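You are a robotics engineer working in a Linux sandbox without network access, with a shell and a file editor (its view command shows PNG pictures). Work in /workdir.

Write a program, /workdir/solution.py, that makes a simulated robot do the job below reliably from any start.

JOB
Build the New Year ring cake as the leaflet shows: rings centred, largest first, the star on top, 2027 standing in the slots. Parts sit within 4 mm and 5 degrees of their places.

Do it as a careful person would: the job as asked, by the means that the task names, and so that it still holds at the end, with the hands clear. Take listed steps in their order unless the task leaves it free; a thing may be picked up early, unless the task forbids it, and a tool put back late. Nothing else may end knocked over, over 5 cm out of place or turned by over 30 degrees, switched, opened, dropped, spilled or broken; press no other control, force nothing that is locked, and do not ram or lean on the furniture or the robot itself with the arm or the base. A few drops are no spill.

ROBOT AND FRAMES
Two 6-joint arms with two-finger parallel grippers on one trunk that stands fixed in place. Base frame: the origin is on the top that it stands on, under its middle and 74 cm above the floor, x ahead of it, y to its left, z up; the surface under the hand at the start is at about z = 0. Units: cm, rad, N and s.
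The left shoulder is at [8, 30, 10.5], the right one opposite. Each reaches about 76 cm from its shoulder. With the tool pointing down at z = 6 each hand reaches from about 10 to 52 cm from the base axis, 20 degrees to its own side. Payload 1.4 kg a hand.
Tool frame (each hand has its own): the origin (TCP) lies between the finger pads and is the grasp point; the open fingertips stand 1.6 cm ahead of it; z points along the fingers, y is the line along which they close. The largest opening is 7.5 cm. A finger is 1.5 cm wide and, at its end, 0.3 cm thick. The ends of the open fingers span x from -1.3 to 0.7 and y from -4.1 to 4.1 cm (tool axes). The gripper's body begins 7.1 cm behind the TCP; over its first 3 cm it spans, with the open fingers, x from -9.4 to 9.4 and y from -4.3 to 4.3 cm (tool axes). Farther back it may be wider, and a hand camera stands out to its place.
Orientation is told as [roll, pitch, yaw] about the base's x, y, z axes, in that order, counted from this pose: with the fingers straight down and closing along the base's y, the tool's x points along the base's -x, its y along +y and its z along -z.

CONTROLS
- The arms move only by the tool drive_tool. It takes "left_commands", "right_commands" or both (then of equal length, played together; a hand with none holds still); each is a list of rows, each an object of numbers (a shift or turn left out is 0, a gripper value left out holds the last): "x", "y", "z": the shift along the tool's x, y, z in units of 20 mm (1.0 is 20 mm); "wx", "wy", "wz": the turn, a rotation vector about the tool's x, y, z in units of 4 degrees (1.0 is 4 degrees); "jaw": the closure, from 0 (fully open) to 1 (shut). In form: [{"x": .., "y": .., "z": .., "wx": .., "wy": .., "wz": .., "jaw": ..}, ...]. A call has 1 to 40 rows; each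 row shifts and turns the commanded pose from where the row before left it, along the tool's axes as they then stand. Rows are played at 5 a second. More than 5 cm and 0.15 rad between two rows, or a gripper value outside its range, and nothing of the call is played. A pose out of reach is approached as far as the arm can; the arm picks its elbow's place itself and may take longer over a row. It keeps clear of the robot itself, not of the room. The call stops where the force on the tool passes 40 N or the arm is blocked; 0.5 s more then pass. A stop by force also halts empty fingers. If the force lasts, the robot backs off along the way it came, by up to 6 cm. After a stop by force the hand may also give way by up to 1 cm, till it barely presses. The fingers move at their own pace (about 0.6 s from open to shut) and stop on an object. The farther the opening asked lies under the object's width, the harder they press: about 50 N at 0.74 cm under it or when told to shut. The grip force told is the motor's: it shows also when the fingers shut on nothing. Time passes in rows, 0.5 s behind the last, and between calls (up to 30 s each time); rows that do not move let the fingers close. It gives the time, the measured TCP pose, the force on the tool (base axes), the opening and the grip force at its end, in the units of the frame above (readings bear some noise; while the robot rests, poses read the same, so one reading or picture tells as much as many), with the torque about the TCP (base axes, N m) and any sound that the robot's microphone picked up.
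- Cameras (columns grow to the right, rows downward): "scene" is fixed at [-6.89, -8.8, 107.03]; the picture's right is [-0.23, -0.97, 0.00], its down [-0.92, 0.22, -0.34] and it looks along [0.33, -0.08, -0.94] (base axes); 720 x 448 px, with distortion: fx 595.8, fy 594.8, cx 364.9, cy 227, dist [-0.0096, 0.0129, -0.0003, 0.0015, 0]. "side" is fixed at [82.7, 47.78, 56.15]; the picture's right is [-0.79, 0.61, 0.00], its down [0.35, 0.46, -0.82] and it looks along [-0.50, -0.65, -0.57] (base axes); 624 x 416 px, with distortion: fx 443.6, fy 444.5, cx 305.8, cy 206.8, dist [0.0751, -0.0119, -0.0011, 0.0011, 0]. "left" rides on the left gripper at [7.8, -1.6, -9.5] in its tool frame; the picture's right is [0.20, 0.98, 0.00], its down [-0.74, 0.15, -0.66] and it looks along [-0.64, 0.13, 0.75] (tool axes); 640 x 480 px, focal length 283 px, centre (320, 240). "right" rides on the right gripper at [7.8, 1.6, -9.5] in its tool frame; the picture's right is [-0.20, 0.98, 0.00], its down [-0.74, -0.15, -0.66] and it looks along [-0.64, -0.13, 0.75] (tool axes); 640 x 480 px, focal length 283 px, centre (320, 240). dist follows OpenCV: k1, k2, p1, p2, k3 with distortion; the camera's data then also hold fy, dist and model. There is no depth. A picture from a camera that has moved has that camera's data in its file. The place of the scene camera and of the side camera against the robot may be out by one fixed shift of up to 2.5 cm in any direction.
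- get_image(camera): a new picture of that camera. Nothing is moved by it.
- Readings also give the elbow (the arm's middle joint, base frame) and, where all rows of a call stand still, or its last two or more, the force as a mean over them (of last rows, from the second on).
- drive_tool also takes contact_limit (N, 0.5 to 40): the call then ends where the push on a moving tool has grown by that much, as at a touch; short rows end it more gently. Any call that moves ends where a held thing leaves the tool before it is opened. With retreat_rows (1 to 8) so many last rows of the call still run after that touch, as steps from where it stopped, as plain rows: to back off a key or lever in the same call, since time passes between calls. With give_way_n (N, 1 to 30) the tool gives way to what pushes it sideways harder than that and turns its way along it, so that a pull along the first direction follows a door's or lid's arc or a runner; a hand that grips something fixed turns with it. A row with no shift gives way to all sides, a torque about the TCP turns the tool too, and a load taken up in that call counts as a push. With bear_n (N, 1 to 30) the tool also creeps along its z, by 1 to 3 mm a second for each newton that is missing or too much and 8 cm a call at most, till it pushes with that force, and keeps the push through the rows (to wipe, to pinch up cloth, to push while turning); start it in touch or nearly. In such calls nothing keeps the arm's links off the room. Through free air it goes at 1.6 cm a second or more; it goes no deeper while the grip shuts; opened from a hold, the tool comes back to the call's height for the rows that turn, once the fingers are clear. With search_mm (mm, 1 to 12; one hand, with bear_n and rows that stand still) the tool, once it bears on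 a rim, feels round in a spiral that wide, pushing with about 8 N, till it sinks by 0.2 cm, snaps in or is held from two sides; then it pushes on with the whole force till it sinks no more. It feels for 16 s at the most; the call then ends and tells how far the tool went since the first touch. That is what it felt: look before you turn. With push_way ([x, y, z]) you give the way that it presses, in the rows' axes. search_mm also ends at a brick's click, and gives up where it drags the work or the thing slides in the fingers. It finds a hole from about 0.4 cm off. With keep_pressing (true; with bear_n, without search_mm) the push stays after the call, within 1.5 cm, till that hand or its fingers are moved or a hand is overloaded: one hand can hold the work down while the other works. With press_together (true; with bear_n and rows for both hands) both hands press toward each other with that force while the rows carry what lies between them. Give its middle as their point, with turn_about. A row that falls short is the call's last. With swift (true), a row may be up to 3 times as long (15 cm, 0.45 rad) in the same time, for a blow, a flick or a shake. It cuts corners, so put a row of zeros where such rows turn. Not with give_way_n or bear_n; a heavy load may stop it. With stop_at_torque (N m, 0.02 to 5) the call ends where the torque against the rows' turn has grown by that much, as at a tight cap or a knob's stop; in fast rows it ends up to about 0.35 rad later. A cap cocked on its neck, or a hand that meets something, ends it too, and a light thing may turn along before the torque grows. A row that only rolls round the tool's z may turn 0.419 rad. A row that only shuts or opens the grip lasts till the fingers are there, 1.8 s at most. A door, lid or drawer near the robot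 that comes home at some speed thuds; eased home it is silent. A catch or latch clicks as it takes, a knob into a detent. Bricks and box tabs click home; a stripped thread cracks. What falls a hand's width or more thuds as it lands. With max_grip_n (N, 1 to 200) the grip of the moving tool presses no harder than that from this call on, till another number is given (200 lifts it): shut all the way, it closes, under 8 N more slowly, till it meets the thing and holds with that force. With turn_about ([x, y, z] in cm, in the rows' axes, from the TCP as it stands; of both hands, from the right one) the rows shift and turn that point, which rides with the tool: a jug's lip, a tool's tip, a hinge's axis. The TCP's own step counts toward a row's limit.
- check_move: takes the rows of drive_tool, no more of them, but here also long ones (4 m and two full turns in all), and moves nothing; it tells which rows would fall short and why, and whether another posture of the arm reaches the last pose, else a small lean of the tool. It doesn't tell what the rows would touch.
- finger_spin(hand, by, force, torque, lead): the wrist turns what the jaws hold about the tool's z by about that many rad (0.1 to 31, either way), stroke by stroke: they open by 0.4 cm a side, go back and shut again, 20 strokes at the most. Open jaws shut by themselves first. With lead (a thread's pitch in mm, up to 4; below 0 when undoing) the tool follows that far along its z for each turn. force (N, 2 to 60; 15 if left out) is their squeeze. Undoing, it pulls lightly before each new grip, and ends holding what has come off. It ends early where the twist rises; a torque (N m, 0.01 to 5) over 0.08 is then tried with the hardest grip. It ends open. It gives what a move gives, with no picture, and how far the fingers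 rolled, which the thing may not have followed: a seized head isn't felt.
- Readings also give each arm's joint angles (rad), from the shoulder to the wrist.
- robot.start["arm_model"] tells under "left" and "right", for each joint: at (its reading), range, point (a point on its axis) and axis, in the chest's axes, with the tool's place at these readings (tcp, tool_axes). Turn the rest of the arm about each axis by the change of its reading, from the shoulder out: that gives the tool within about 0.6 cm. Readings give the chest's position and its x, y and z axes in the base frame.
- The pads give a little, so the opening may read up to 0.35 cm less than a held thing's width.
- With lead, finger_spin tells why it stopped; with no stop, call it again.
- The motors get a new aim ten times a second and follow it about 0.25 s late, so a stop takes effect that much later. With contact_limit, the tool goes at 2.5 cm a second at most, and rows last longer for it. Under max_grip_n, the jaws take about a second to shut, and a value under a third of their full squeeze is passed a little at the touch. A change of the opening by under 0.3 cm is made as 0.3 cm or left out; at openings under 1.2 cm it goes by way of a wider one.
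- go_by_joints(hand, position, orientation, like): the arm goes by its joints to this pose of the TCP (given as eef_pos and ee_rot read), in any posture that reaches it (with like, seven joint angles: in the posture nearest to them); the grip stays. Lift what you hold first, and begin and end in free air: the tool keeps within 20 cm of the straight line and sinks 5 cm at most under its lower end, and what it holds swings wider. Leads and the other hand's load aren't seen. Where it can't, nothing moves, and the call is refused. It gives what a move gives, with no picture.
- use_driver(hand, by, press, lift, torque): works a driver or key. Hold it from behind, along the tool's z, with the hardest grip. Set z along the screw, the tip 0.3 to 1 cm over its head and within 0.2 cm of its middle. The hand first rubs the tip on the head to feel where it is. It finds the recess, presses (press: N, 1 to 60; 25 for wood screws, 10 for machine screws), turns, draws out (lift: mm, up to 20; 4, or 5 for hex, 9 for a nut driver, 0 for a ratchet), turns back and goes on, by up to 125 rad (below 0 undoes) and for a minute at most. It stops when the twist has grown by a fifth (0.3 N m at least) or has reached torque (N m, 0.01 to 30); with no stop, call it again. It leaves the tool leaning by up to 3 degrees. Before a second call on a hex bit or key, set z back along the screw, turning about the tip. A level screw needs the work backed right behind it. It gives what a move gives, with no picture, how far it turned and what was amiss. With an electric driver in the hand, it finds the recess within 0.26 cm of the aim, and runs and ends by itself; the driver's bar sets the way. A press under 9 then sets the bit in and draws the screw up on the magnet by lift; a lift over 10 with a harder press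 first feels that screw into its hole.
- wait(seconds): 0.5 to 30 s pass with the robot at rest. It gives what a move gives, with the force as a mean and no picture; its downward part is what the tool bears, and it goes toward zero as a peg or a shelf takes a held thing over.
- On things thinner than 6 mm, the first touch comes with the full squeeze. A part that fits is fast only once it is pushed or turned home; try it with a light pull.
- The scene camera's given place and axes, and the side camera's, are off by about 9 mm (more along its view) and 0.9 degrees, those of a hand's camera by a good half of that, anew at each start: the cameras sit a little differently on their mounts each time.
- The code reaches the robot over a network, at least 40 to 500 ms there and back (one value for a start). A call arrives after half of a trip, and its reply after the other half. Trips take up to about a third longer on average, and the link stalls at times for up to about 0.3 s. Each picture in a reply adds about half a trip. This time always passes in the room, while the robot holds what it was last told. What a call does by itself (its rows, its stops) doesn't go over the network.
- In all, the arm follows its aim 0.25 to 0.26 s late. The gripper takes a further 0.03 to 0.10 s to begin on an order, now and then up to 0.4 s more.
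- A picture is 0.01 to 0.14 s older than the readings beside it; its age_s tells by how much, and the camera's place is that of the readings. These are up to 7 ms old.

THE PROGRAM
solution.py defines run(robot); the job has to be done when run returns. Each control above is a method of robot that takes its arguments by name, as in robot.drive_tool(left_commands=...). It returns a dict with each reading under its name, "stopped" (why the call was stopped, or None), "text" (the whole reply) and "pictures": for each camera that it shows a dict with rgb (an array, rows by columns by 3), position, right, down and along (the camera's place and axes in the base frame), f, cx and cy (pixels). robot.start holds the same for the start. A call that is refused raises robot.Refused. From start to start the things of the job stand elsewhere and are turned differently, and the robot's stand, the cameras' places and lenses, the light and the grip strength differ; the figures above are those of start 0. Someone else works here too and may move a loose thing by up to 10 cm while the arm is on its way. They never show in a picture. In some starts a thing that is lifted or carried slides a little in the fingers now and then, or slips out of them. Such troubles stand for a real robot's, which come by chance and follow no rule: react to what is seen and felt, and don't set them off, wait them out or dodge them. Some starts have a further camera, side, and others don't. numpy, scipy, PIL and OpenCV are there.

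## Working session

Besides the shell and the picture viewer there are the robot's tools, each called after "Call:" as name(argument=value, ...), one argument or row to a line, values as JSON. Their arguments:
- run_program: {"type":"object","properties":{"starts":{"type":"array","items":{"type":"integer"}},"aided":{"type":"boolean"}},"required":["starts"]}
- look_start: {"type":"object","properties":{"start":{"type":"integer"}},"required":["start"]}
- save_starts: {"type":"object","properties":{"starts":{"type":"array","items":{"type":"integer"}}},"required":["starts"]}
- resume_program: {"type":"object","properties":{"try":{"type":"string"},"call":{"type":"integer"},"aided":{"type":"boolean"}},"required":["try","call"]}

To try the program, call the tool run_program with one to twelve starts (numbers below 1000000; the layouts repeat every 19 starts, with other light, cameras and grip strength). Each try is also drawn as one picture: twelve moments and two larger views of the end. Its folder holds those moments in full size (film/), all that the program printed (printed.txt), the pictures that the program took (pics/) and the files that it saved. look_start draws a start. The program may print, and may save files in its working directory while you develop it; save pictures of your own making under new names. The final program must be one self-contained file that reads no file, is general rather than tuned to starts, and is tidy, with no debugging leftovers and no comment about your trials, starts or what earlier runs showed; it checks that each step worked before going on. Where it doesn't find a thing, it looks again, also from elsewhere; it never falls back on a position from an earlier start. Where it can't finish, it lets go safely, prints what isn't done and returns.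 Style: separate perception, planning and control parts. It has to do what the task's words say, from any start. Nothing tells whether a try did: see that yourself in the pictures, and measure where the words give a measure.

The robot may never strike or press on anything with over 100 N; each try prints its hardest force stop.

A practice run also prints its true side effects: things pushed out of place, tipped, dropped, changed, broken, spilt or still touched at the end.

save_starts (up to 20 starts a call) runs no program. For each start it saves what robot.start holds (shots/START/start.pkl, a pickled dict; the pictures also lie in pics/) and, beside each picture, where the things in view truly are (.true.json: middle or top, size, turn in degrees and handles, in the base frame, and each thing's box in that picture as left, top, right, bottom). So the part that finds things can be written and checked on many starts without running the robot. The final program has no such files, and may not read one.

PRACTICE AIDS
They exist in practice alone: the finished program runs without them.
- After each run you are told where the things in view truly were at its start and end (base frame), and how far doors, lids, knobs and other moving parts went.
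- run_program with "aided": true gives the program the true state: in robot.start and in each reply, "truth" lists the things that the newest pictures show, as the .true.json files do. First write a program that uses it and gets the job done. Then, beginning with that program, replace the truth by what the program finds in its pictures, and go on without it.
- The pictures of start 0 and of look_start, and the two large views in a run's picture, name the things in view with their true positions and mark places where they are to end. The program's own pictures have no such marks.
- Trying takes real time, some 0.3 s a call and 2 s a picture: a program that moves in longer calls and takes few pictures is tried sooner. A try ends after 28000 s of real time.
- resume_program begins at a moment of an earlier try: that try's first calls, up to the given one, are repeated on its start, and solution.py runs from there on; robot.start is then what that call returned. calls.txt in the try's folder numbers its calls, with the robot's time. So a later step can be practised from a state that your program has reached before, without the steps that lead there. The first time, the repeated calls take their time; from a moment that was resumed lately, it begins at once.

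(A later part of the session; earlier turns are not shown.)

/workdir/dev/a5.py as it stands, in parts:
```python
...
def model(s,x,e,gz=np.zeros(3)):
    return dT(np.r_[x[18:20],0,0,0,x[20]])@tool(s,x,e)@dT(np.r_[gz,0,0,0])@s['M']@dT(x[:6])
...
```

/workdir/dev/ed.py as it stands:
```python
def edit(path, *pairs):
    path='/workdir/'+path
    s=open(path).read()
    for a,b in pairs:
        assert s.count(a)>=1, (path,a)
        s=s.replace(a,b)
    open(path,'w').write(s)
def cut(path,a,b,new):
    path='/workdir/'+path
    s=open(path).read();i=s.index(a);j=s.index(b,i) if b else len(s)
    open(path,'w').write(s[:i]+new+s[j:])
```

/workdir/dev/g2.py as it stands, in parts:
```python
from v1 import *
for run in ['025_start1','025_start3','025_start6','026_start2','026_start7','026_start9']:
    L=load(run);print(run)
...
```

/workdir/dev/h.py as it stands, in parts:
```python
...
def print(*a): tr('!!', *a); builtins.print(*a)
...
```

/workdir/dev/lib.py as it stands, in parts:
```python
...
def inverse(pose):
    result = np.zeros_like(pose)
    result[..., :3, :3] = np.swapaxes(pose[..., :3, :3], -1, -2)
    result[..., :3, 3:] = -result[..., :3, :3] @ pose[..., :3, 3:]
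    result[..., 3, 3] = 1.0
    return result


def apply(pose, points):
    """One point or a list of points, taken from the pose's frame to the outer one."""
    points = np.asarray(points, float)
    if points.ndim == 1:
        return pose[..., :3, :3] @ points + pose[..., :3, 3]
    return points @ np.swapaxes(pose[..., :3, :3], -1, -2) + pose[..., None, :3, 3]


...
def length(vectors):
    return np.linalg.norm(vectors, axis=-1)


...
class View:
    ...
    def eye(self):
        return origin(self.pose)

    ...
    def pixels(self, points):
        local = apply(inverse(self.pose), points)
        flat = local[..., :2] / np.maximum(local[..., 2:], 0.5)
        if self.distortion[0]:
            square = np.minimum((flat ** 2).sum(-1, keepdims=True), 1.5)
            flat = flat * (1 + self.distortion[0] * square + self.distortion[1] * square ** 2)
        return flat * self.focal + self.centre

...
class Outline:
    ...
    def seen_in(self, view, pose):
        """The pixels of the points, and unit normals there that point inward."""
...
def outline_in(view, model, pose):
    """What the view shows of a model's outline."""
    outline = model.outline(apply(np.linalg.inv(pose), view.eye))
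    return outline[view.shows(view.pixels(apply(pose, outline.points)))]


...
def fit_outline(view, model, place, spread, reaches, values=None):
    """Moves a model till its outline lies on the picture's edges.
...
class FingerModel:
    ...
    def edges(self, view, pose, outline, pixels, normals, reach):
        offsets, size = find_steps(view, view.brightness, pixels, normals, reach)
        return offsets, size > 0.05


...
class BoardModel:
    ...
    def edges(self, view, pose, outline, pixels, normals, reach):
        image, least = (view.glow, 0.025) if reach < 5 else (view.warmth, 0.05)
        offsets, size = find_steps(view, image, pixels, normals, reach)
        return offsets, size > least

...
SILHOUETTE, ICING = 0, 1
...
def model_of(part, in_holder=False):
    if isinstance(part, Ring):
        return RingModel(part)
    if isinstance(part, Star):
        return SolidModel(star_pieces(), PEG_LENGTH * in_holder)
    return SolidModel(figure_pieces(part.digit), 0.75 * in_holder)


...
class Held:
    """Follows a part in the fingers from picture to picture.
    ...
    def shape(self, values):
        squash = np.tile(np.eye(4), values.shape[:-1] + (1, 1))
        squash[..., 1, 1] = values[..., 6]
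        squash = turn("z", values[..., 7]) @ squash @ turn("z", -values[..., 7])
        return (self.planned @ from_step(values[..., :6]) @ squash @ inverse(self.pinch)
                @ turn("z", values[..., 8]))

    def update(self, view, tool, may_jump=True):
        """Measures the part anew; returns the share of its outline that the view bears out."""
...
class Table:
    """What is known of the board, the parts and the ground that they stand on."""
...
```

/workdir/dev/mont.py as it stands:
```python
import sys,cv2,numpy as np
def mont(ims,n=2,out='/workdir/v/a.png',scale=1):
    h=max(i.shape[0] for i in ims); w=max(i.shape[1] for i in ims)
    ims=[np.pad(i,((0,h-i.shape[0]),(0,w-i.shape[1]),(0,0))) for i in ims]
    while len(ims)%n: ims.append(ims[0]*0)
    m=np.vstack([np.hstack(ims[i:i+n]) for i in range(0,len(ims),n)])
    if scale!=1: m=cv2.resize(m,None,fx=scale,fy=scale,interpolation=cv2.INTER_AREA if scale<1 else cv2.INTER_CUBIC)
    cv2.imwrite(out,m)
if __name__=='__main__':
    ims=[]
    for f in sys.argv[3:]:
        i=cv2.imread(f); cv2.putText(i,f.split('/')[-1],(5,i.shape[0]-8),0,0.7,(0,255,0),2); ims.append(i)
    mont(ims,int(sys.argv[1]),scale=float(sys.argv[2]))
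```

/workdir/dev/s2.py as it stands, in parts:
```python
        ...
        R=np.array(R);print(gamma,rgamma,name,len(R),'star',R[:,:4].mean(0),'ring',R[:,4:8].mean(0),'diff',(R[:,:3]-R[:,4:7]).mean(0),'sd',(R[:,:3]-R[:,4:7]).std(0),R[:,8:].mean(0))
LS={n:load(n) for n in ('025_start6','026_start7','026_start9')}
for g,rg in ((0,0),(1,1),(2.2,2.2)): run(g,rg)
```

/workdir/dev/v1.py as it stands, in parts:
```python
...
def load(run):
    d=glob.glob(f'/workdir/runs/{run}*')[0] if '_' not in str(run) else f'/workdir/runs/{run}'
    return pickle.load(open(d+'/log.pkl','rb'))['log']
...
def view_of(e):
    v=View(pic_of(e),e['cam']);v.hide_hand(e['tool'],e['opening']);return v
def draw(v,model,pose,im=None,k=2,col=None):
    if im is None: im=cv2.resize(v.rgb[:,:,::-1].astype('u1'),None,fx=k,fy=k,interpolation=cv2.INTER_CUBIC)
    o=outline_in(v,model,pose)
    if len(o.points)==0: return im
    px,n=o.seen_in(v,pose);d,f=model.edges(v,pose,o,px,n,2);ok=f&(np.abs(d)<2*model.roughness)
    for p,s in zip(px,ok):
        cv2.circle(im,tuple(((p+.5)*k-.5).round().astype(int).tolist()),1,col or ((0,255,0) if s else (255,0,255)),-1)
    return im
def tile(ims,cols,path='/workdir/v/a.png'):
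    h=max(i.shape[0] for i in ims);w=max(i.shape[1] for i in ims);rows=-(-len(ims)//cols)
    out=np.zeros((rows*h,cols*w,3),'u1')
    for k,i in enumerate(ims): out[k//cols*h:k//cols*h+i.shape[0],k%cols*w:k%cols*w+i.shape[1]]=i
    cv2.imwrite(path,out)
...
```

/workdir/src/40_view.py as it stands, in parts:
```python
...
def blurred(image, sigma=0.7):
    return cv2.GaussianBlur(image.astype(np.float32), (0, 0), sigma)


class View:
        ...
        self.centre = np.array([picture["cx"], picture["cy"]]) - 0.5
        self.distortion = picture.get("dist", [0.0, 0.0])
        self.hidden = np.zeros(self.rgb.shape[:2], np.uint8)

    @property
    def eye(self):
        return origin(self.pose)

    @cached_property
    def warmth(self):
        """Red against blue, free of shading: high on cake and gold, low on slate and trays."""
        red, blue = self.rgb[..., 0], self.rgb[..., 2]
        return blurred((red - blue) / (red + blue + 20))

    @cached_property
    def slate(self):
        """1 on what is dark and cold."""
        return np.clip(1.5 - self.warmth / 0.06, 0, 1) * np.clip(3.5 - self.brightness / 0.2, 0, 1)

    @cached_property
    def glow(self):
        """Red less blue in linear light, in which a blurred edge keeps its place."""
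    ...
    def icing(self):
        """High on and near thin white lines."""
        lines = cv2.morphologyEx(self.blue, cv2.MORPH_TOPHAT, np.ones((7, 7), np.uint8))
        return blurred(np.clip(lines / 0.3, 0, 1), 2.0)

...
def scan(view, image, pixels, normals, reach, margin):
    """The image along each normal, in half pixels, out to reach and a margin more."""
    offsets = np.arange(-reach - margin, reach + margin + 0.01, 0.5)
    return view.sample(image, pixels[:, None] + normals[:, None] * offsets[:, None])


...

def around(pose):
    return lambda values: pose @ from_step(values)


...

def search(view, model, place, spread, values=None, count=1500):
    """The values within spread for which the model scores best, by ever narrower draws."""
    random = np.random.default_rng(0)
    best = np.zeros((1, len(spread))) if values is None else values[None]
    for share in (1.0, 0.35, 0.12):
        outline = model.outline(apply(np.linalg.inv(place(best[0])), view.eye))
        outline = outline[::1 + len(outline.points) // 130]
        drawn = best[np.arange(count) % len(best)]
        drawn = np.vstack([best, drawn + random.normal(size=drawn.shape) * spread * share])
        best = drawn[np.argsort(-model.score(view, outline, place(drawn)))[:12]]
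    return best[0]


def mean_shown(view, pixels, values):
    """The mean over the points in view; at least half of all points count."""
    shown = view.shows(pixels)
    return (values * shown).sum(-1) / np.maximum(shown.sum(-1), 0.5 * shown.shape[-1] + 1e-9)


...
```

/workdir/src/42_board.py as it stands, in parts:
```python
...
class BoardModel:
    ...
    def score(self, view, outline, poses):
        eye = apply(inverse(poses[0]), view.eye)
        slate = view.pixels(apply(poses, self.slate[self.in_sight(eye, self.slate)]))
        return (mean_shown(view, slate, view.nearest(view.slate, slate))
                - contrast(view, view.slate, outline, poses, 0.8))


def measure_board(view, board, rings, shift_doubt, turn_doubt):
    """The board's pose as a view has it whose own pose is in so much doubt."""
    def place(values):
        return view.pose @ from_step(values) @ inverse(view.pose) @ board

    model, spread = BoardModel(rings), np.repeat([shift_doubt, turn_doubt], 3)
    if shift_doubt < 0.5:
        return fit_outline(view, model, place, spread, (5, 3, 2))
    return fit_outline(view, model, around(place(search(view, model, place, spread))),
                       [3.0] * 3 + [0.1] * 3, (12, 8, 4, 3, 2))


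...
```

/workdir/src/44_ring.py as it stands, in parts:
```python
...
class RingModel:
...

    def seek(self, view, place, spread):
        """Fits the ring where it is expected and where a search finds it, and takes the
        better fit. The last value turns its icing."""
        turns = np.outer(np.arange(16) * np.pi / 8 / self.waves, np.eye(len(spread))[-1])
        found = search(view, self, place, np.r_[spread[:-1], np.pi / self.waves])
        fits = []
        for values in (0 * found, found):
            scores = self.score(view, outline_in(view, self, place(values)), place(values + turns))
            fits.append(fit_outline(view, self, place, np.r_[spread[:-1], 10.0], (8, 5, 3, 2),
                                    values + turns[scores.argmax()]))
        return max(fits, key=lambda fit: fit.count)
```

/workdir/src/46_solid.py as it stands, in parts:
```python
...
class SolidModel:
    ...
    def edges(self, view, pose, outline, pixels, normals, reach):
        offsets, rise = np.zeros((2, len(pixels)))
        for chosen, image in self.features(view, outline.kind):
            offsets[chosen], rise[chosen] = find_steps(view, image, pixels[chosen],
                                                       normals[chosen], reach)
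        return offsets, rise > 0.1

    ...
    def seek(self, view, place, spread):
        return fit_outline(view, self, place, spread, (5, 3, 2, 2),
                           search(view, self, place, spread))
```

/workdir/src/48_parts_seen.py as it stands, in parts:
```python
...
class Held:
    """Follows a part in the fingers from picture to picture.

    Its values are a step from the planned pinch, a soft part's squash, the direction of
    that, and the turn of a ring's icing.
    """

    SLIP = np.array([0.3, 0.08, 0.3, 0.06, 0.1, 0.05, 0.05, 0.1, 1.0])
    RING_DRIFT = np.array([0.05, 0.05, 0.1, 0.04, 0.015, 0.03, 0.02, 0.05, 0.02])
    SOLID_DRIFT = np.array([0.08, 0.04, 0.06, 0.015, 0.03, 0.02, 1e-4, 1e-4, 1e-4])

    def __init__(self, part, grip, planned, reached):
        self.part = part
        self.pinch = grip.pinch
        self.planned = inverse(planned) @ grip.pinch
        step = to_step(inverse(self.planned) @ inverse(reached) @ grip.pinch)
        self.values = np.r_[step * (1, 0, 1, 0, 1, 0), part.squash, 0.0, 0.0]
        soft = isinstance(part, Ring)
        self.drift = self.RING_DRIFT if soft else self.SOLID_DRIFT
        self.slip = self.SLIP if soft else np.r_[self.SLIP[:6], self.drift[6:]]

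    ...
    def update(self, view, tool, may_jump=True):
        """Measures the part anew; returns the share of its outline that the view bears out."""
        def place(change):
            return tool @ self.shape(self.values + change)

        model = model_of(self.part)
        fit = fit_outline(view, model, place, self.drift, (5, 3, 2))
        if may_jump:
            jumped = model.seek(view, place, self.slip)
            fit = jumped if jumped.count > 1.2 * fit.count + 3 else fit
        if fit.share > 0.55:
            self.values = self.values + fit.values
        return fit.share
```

```bash
cd /workdir/dev; cat > s3.py <<'EOF'
from v1 import *
T=Table([np.eye(4)]*2)
for run in ['025_start6','026_start2','026_start7','026_start9']:
    L=load(run);print(run)
    for i,e in enumerate(L):
        if 'held' not in e or e['part']>9: continue
        p=T.parts[e['part']];v=view_of(e);h=Held.__new__(Held);h.pinch=e['pinch'];h.planned=e['planned'];m=model_of(p)
        first='held' not in L[i-1]
        if first: continue
        pose=e['tool']@h.shape(e['held']);o=outline_in(v,m,pose);px,n=o.seen_in(v,pose);d,f=m.edges(v,pose,o,px,n,3);ok=f&(np.abs(d)<1.2)
        ic=o.kind==ICING
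        f0=fit_outline(v,m,lambda c:e['tool']@h.shape(e['held']+c),Held.RING_DRIFT,(5,3,2))
        pose=f0.pose;o=outline_in(v,m,pose);px,n=o.seen_in(v,pose);d,f=m.edges(v,pose,o,px,n,2);ok2=f&(np.abs(d)<1.2);ic2=o.kind==ICING
        ch=e['after']-e['held']
        if ok2[ic2].mean()<.8 or f0.share<.7 or np.abs(ch[:3]).max()>.15: print(i,'ring',e['part'],'raw icing %.2f/%d sil %.2f/%d | fit icing %.2f sil %.2f share %.2f'%(ok[ic].mean(),ic.sum(),ok[~ic].mean(),(~ic).sum(),ok2[ic2].mean(),ok2[~ic2].mean(),f0.share),ch[:7])
EOF
python3 s3.py 2>&1 | cut -c1-170 | head -70
```

```text
025_start6
23 ring 1 raw icing 0.11/36 sil 0.19/140 | fit icing 1.00 sil 0.60 share 0.70 [ 0.01  0.02  0.03 -0.01  0.02 -0.    0.  ]
31 ring 2 raw icing 0.26/39 sil 0.26/142 | fit icing 0.90 sil 0.49 share 0.56 [ 0.   -0.01 -0.05  0.05  0.    0.   -0.  ]
33 ring 2 raw icing 0.28/40 sil 0.18/145 | fit icing 0.62 sil 0.42 share 0.48 [-0.01  0.05 -0.03 -0.07  0.03  0.01  0.  ]
62 ring 5 raw icing 0.40/40 sil 0.15/105 | fit icing 0.74 sil 0.50 share 0.57 [-0.06  0.   -0.    0.1   0.04 -0.    0.01]
89 ring 8 raw icing 0.04/27 sil 0.56/106 | fit icing 0.08 sil 0.90 share 0.73 [-0.19  0.07 -0.2  -0.01  0.04  0.    0.06]
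103 ring 9 raw icing 0.00/20 sil 0.68/90 | fit icing 0.11 sil 0.67 share 0.58 [0. 0. 0. 0. 0. 0. 0.]
026_start2
13 ring 0 raw icing 0.16/49 sil 0.54/150 | fit icing 0.62 sil 0.68 share 0.66 [-0.1  -0.04  0.04 -0.   -0.01 -0.01  0.  ]
43 ring 1 raw icing 0.39/38 sil 0.25/141 | fit icing 0.71 sil 0.56 share 0.60 [-0.    0.04  0.02  0.01  0.03 -0.   -0.01]
58 ring 3 raw icing 0.21/43 sil 0.15/142 | fit icing 0.39 sil 0.29 share 0.30 [ 0.07 -0.01 -0.06  0.09 -0.    0.    0.  ]
60 ring 3 raw icing 0.19/42 sil 0.21/142 | fit icing 0.35 sil 0.33 share 0.37 [ 0.01  0.01 -0.1  -0.07 -0.    0.01  0.01]
62 ring 3 raw icing 0.77/43 sil 0.54/142 | fit icing 1.00 sil 0.64 share 0.70 [-0.   -0.01  0.02  0.    0.   -0.    0.  ]
63 ring 3 raw icing 0.79/43 sil 0.60/142 | fit icing 0.98 sil 0.62 share 0.69 [-0.   -0.   -0.02 -0.   -0.   -0.01  0.  ]
117 ring 8 raw icing 0.00/23 sil 0.34/105 | fit icing 0.09 sil 0.38 share 0.33 [-0.44 -0.05 -0.    0.03 -0.18  0.01 -0.02]
118 ring 8 raw icing 0.36/22 sil 0.18/103 | fit icing 0.80 sil 0.56 share 0.60 [ 0.01  0.   -0.12 -0.   -0.   -0.01 -0.02]
026_start7
13 ring 0 raw icing 0.48/52 sil 0.39/145 | fit icing 0.79 sil 0.92 share 0.89 [-0.   -0.01 -0.09  0.02 -0.01  0.   -0.  ]
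21 ring 1 raw icing 0.10/51 sil 0.11/149 | fit icing 0.10 sil 0.15 share 0.11 [ 0.25  0.01 -0.6  -0.11 -0.06 -0.02  0.02]
28 ring 1 raw icing 0.61/51 sil 0.30/164 | fit icing 0.96 sil 0.58 share 0.66 [ 0.01  0.03 -0.03 -0.03  0.01  0.    0.  ]
34 ring 2 raw icing 0.64/44 sil 0.69/135 | fit icing 0.75 sil 0.90 share 0.85 [-0.   -0.01  0.    0.01 -0.    0.01 -0.  ]
79 ring 5 raw icing 0.46/41 sil 0.22/119 | fit icing 0.73 sil 0.66 share 0.68 [ 0.02  0.02  0.03  0.04 -0.01  0.   -0.  ]
89 ring 6 raw icing 0.20/35 sil 0.15/94 | fit icing 0.31 sil 0.55 share 0.51 [ 0.11 -0.04 -0.18 -0.01 -0.   -0.01 -0.01]
026_start9
13 ring 0 raw icing 0.23/48 sil 0.48/138 | fit icing 0.76 sil 0.89 share 0.85 [ 0.01 -0.   -0.04  0.01  0.    0.01  0.01]
27 ring 1 raw icing 0.04/49 sil 0.17/136 | fit icing 0.08 sil 0.28 share 0.22 [-0.1  -0.01 -0.21 -0.02  0.09  0.    0.  ]
29 ring 1 raw icing 0.16/50 sil 0.11/136 | fit icing 0.28 sil 0.30 share 0.30 [-0.03  0.   -0.09 -0.   -0.08  0.01 -0.  ]
30 ring 1 raw icing 0.08/50 sil 0.09/137 | fit icing 0.21 sil 0.31 share 0.27 [0. 0. 0. 0. 0. 0. 0.]
36 ring 1 raw icing 0.35/43 sil 0.24/136 | fit icing 0.72 sil 0.54 share 0.58 [-0.01 -0.01 -0.13 -0.01 -0.01  0.01  0.  ]
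42 ring 2 raw icing 0.44/45 sil 0.46/134 | fit icing 0.77 sil 0.79 share 0.78 [-0.    0.01 -0.01  0.01  0.02  0.01  0.  ]
50 ring 3 raw icing 0.32/38 sil 0.13/120 | fit icing 0.82 sil 0.45 share 0.52 [ 0.01 -0.02 -0.12 -0.05 -0.06  0.01  0.02]
59 ring 4 raw icing 0.78/36 sil 0.81/112 | fit icing 0.79 sil 0.85 share 0.84 [ 0.01 -0.02  0.07 -0.01 -0.   -0.   -0.  ]
115 ring 6 raw icing 0.74/35 sil 0.89/93 | fit icing 0.74 sil 0.91 share 0.87 [ 0.   -0.    0.02 -0.    0.01  0.   -0.  ]
127 ring 7 raw icing 0.13/31 sil 0.14/83 | fit icing 0.10 sil 0.30 share 0.25 [ 0.14 -0.03 -0.06 -0.08  0.13 -0.01 -0.02]
135 ring 8 raw icing 0.04/26 sil 0.87/106 | fit icing 0.11 sil 0.90 share 0.74 [ 0.21 -0.04 -0.17  0.   -0.02 -0.    0.03]
142 ring 9 raw icing 0.24/21 sil 0.83/93 | fit icing 0.19 sil 0.85 share 0.75 [-0.01 -0.01 -0.01  0.01  0.01  0.01  0.  ]
143 ring 9 raw icing 0.19/21 sil 0.87/94 | fit icing 0.24 sil 0.85 share 0.74 [ 0.02  0.01  0.   -0.   -0.   -0.    0.  ]
144 ring 9 raw icing 0.19/21 sil 0.71/94 | fit icing 0.19 sil 0.74 share 0.64 [ 0.    0.    0.01 -0.   -0.01 -0.01  0.  ]
145 ring 9 raw icing 0.19/21 sil 0.76/93 | fit icing 0.19 sil 0.78 share 0.68 [ 0.02 -0.01  0.01 -0.01 -0.   -0.    0.  ]
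```

```bash
cd /workdir/dev; cat > s4.py <<'EOF'
from v1 import *
L=load(sys.argv[1]);ims=[]
T=Table([np.eye(4)]*2)
for i in map(int,sys.argv[2:]):
    e=L[i];v=view_of(e);p=T.parts[e['part']]
    h=Held.__new__(Held);h.pinch=e['pinch'];h.planned=e['planned'];pose=e['tool']@h.shape(e['held']);m=model_of(p)
    im=draw(v,m,pose,k=4);c=((v.pixels(apply(pose,(0,0,1.)))+.5)*4).astype(int)
    x0=int(np.clip(c[0]-330,0,2560-660));y0=int(np.clip(c[1]-330,0,1920-660))
    ims.append(im[y0:y0+660,x0:x0+660])
tile(ims,2 if len(ims)<5 else 3)
EOF
python3 s4.py 026_start2 116 117
```

```text
(no output)
```

View /workdir/v/a.png

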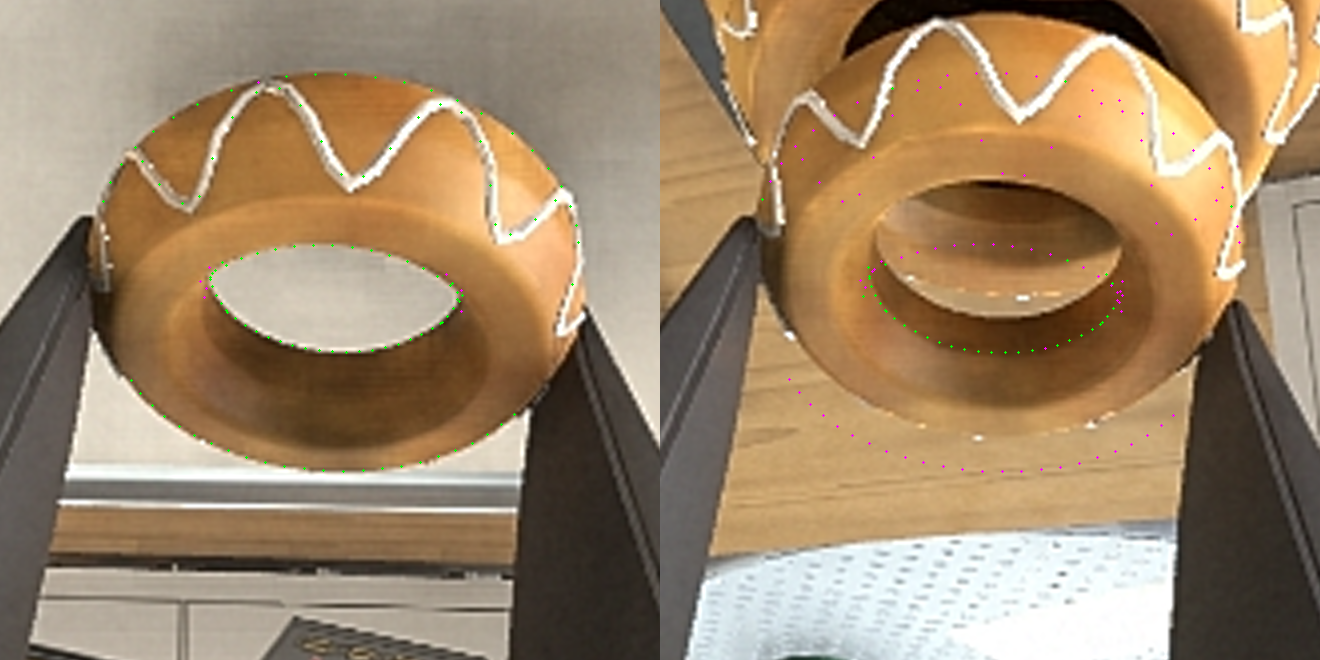

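```bash
cd /workdir/dev; cat > s5.py <<'EOF'
from v1 import *
import time
T=Table([np.eye(4)]*2);rng=np.random.default_rng(1)
R={}
t0=time.time()
for run in ['025_start6','026_start2','026_start7','026_start9']:
    L=load(run);seen={}
    for i,e in enumerate(L):
        if 'held' not in e or 'held' not in L[i-1] or 'held' not in L[i-2]: continue
        if run=='026_start2' and i>116: continue
        seen[e['part']]=seen.get(e['part'],0)+1
        if seen[e['part']]>2: continue
        p=T.parts[e['part']];v=view_of(e)
        def mk(vals):
            h=Held(p,p.grips[0],np.eye(4),np.eye(4));h.pinch=e['pinch'];h.planned=e['planned'];h.values=vals.copy();return h
        ref=mk(e['after']);ref.update(v,e['tool']);ref.update(v,e['tool'])
        for d in ([.6,0,0],[-.6,0,0],[0,0,.5]):
            h=mk(ref.values+np.r_[d,np.zeros(6)]);s=h.update(v,e['tool'])
            er=length(apply(inverse(h.flat_grasp),p.centre)-apply(inverse(ref.flat_grasp),p.centre))
            k='big' if e['part']<7 else 'small' if e['part']<10 else 'star' if e['part']==10 else 'fig'
            R.setdefault(k,[]).append(er)
for k,r in R.items(): r=np.array(r);print(k,len(r),'<.1 %.2f <.25 %.2f'%((r<.1).mean(),(r<.25).mean()),np.sort(r)[-6:])
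print(time.time()-t0)
EOF
python3 s5.py
```

```text
big 168 <.1 0.96 <.25 0.97 [0.12 0.34 0.43 0.47 0.6  0.6 ]
small 60 <.1 0.30 <.25 0.58 [0.68 0.68 0.69 0.7  0.71 0.73]
star 18 <.1 0.94 <.25 1.00 [0.07 0.07 0.07 0.07 0.09 0.11]
fig 36 <.1 0.08 <.25 0.47 [0.5 0.6 0.6 0.6 0.6 0.6]
101.49720048904419
```

```bash
cd /workdir/dev; python3 - <<'EOF'
from ed import *
cut('src/40_view.py','def search(','def mean_shown','''def search(view, model, place, spread, leads=1):
    """The values within spread for which the model scores best, by ever narrower draws
    about each of the best first ones."""
    def draw(best, share, count):
        outline = model.outline(apply(np.linalg.inv(place(best[0])), view.eye))
        outline = outline[::1 + len(outline.points) // 130]
        drawn = best[np.arange(count) % len(best)]
        drawn = np.vstack([best, drawn + random.normal(size=drawn.shape) * spread * share])
        return drawn[np.argsort(-model.score(view, outline, place(drawn)))]

    random = np.random.default_rng(0)
    first = draw(np.zeros((1, len(spread))), 1.0, 2000)
    return [draw(draw(first[lead:4 * leads:leads], 0.35, 600)[:8], 0.12, 400)[0]
            for lead in range(leads)]


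def best_of(fits):
    return max(fits, key=lambda fit: fit.count * fit.share)


''')
edit('src/40_view.py',('def around(pose):','''def centred(view, pixels, normals, offsets):
    """The offsets, moved to where the colour is half way between the edge's two sides."""
    colours = scan(view, view.colour, pixels + normals * offsets[:, None], normals, 2, 0)
    colours = colours - colours[:, :1]
    shares = (colours * colours[:, -1:]).sum(-1) / ((colours[:, -1:] ** 2).sum(-1) + 1e-6)
    return offsets + 2 - np.trapezoid(np.clip(shares, 0, 1), dx=0.5)


def around(pose):'''),
('''    @cached_property
    def warmth''','''    @cached_property
    def colour(self):
        return blurred(self.rgb, 0.5)

    @cached_property
    def warmth'''))
edit('src/42_board.py',('around(place(search(view, model, place, spread)))','around(place(*search(view, model, place, spread)))'))
cut('src/44_ring.py','    def seek(','','''    def seek(self, view, place, spread):
        """Fits the ring where it is expected and where a search finds it, and takes the
        best fit. The last value turns its icing."""
        def fit(values):
            scores = self.score(view, outline_in(view, self, place(values)), place(values + turns))
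            return fit_outline(view, self, place, np.r_[spread[:-1], 10.0], (8, 5, 3, 2),
                               values + turns[scores.argmax()])

        turns = np.outer(np.arange(16) * np.pi / 8 / self.waves, np.eye(len(spread))[-1])
        found = search(view, self, place, np.r_[spread[:-1], np.pi / self.waves], 3)
        return best_of(map(fit, [0 * spread, *found]))


''')
edit('src/46_solid.py',('return offsets, rise > 0.1','return centred(view, pixels, normals, offsets), rise > 0.1'),
('''        return fit_outline(view, self, place, spread, (5, 3, 2, 2),
                           search(view, self, place, spread))''','''        return best_of(fit_outline(view, self, place, spread, (5, 3, 2, 2), values)
                       for values in search(view, self, place, spread, 3))'''))
edit('src/48_parts_seen.py',('SLIP = np.array([0.3, 0.08, 0.3,','SLIP = np.array([0.45, 0.08, 0.3,'),
('''            fit = jumped if jumped.count > 1.2 * fit.count + 3 else fit
        if fit.share > 0.55:
            self.values = self.values + fit.values''','''            fit = jumped if jumped.count > 1.1 * fit.count + 2 or not self.seen else fit
        if fit.share > 0.55:
            self.values, self.seen = self.values + fit.values, True'''),
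('''        soft = isinstance(part, Ring)
''','''        self.seen = False
        soft = isinstance(part, Ring)
'''))
edit('dev/s5.py',("h.values=vals.copy();return h","h.values=vals.copy();h.seen=True;return h"),("ref.update(v,e['tool']);ref","ref.seen=False;ref.update(v,e['tool']);ref"),
("R.setdefault(k,[]).append(er)","R.setdefault(k,[]).append(er)\n            if er>.25 and k!='big': print(run,i,k,d,'%.2f'%s,(h.values-ref.values)[:7],'ref %.2f'%ref.update(v,e['tool'],False))"))
EOF
./build.sh; python3 s5.py | cut -c1-150 | tail -50
```

```text
025_start6 83 small [0.6, 0, 0] 0.59 [ 0.24  0.01  0.29  0.08  0.09  0.   -0.01] ref 0.79
025_start6 83 small [0, 0, 0.5] 0.61 [ 0.14  0.01  0.33  0.05  0.11 -0.02 -0.  ] ref 0.79
025_start6 84 small [0.6, 0, 0] 0.63 [ 0.13  0.02  0.36  0.07  0.14 -0.01  0.01] ref 0.74
025_start6 84 small [-0.6, 0, 0] 0.61 [-0.12  0.06  0.28  0.07  0.15 -0.03  0.03] ref 0.73
025_start6 84 small [0, 0, 0.5] 0.64 [ 0.11 -0.    0.46  0.06  0.15 -0.03  0.01] ref 0.74
025_start6 98 small [0.6, 0, 0] 0.62 [-0.13  0.03  0.52 -0.02 -0.21 -0.01  0.02] ref 0.72
025_start6 98 small [-0.6, 0, 0] 0.66 [-0.3   0.05  0.64 -0.03 -0.2  -0.01  0.01] ref 0.72
025_start6 98 small [0, 0, 0.5] 0.70 [-0.28  0.05  0.63 -0.01 -0.21 -0.01  0.01] ref 0.72
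025_start6 118 fig [0.6, 0, 0] 0.72 [ 0.29 -0.02 -0.05  0.01  0.12 -0.01 -0.  ] ref 0.67
025_start6 118 fig [0, 0, 0.5] 0.67 [ 0.07 -0.02  0.48 -0.01 -0.01 -0.01 -0.  ] ref 0.67
025_start6 119 fig [0, 0, 0.5] 0.77 [ 0.1  -0.02  0.47 -0.   -0.01 -0.01 -0.  ] ref 0.71
025_start6 144 fig [0, 0, 0.5] 0.72 [-0.15 -0.01  0.44  0.01  0.02 -0.    0.  ] ref 0.84
025_start6 145 fig [0, 0, 0.5] 0.68 [-0.15 -0.01  0.45  0.01  0.02 -0.01 -0.  ] ref 0.74
025_start6 170 fig [0, 0, 0.5] 0.69 [-0.06  0.02  0.49  0.01  0.02 -0.01 -0.  ] ref 0.67
025_start6 171 fig [-0.6, 0, 0] 0.53 [-0.6  0.   0.   0.   0.   0.   0. ] ref 0.53
026_start7 104 small [0, 0, 0.5] 0.68 [ 0.22 -0.02  0.56  0.    0.16 -0.    0.01] ref 0.87
026_start7 120 small [0.6, 0, 0] 0.63 [ 0.19 -0.    0.28 -0.02 -0.22 -0.01  0.04] ref 0.82
026_start7 120 small [-0.6, 0, 0] 0.68 [-0.19  0.04  0.53 -0.02 -0.2  -0.    0.03] ref 0.82
026_start7 120 small [0, 0, 0.5] 0.69 [-0.2   0.04  0.54 -0.02 -0.2  -0.    0.02] ref 0.82
026_start9 136 small [0.6, 0, 0] 0.60 [-0.09  0.01  0.47 -0.   -0.16  0.    0.02] ref 0.86
026_start9 136 small [0, 0, 0.5] 0.62 [-0.2   0.04  0.56 -0.01 -0.15  0.    0.  ] ref 0.86
026_start9 143 small [-0.6, 0, 0] 0.54 [-0.6  0.   0.   0.   0.   0.   0. ] ref 0.90
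026_start9 143 small [0, 0, 0.5] 0.59 [ 0.33 -0.05  0.66  0.01  0.2  -0.    0.  ] ref 0.90
026_start9 144 small [0.6, 0, 0] 0.71 [ 0.23 -0.04  0.59  0.    0.2  -0.    0.01] ref 0.80
026_start9 144 small [0, 0, 0.5] 0.69 [ 0.25 -0.04  0.61  0.    0.2  -0.01  0.01] ref 0.79
026_start9 160 fig [0, 0, 0.5] 0.61 [-0.13 -0.01  0.46  0.01  0.02 -0.    0.  ] ref 0.64
026_start9 161 fig [0.6, 0, 0] 0.52 [0.6 0.  0.  0.  0.  0.  0. ] ref 0.55
026_start9 161 fig [0, 0, 0.5] 0.53 [0.  0.  0.5 0.  0.  0.  0. ] ref 0.55
026_start9 170 fig [0, 0, 0.5] 0.65 [-0.04  0.    0.51  0.01  0.04  0.    0.  ] ref 0.70
big 168 <.1 0.96 <.25 0.98 [0.15 0.15 0.36 0.47 0.47 0.6 ]
small 60 <.1 0.68 <.25 0.70 [0.6  0.64 0.66 0.69 0.7  0.74]
star 18 <.1 1.00 <.25 1.00 [0.06 0.06 0.06 0.06 0.07 0.08]
fig 36 <.1 0.47 <.25 0.69 [0.48 0.49 0.5  0.51 0.6  0.6 ]
118.13625717163086
```

```bash
cd /workdir/dev; python3 - <<'EOF'
from ed import *
edit('dev/s4.py',("e['held'])","e['after'])"),("(0,0,1.)","(0,0,2.5)"))
EOF
python3 s4.py 025_start6 118 144 171 173 128 130
```

```text
Traceback (most recent call last):
  File "/workdir/dev/s4.py", line 6, in <module>
    h=Held.__new__(Held);h.pinch=e['pinch'];h.planned=e['planned'];pose=e['tool']@h.shape(e['after']);m=model_of(p)
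                                 ~^^^^^^^^^
KeyError: 'pinch'
```

View /workdir/v/a.png

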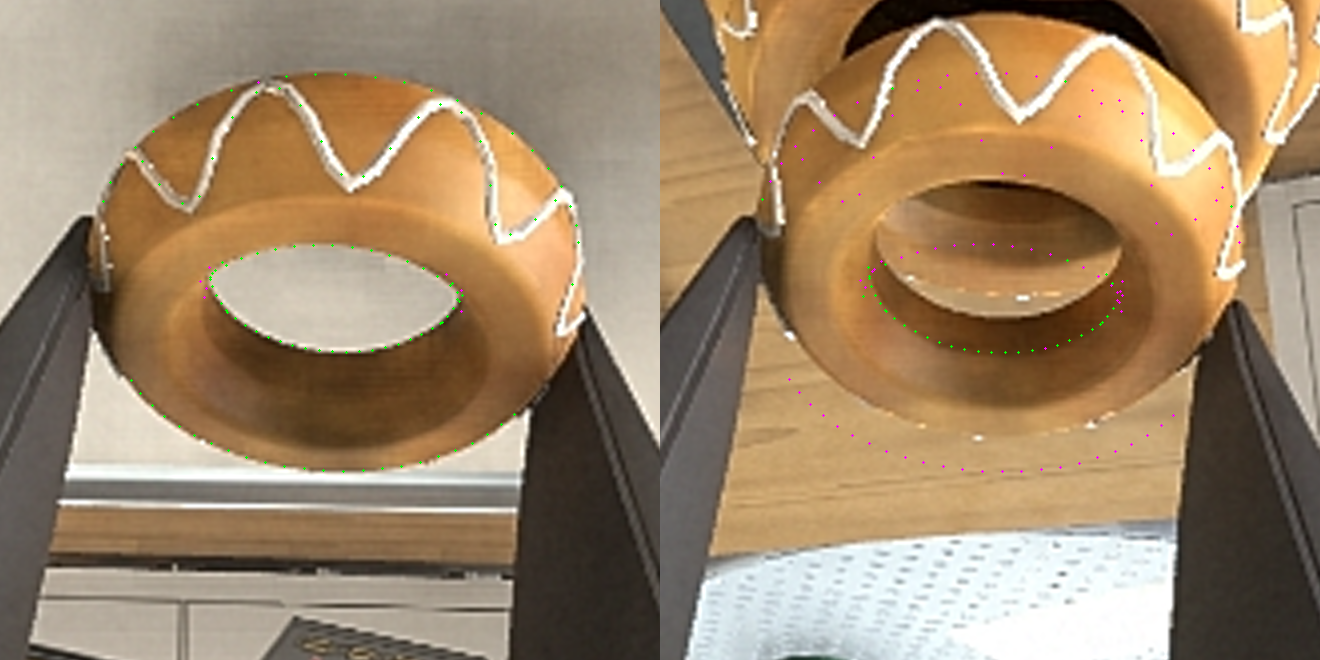

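```bash
cd /workdir/dev; sed -i 's/k=4/k=3/; s/+.5)\*4)/+.5)*3)/; s/2560-660/1920-660/; s/1920-660))$/1440-660))/' s4.py; grep -n 'x0=' s4.py; python3 s4.py 025_start6 118 144 171 170
```

```text
8:    x0=int(np.clip(c[0]-330,0,1920-660));y0=int(np.clip(c[1]-330,0,1440-660))
```

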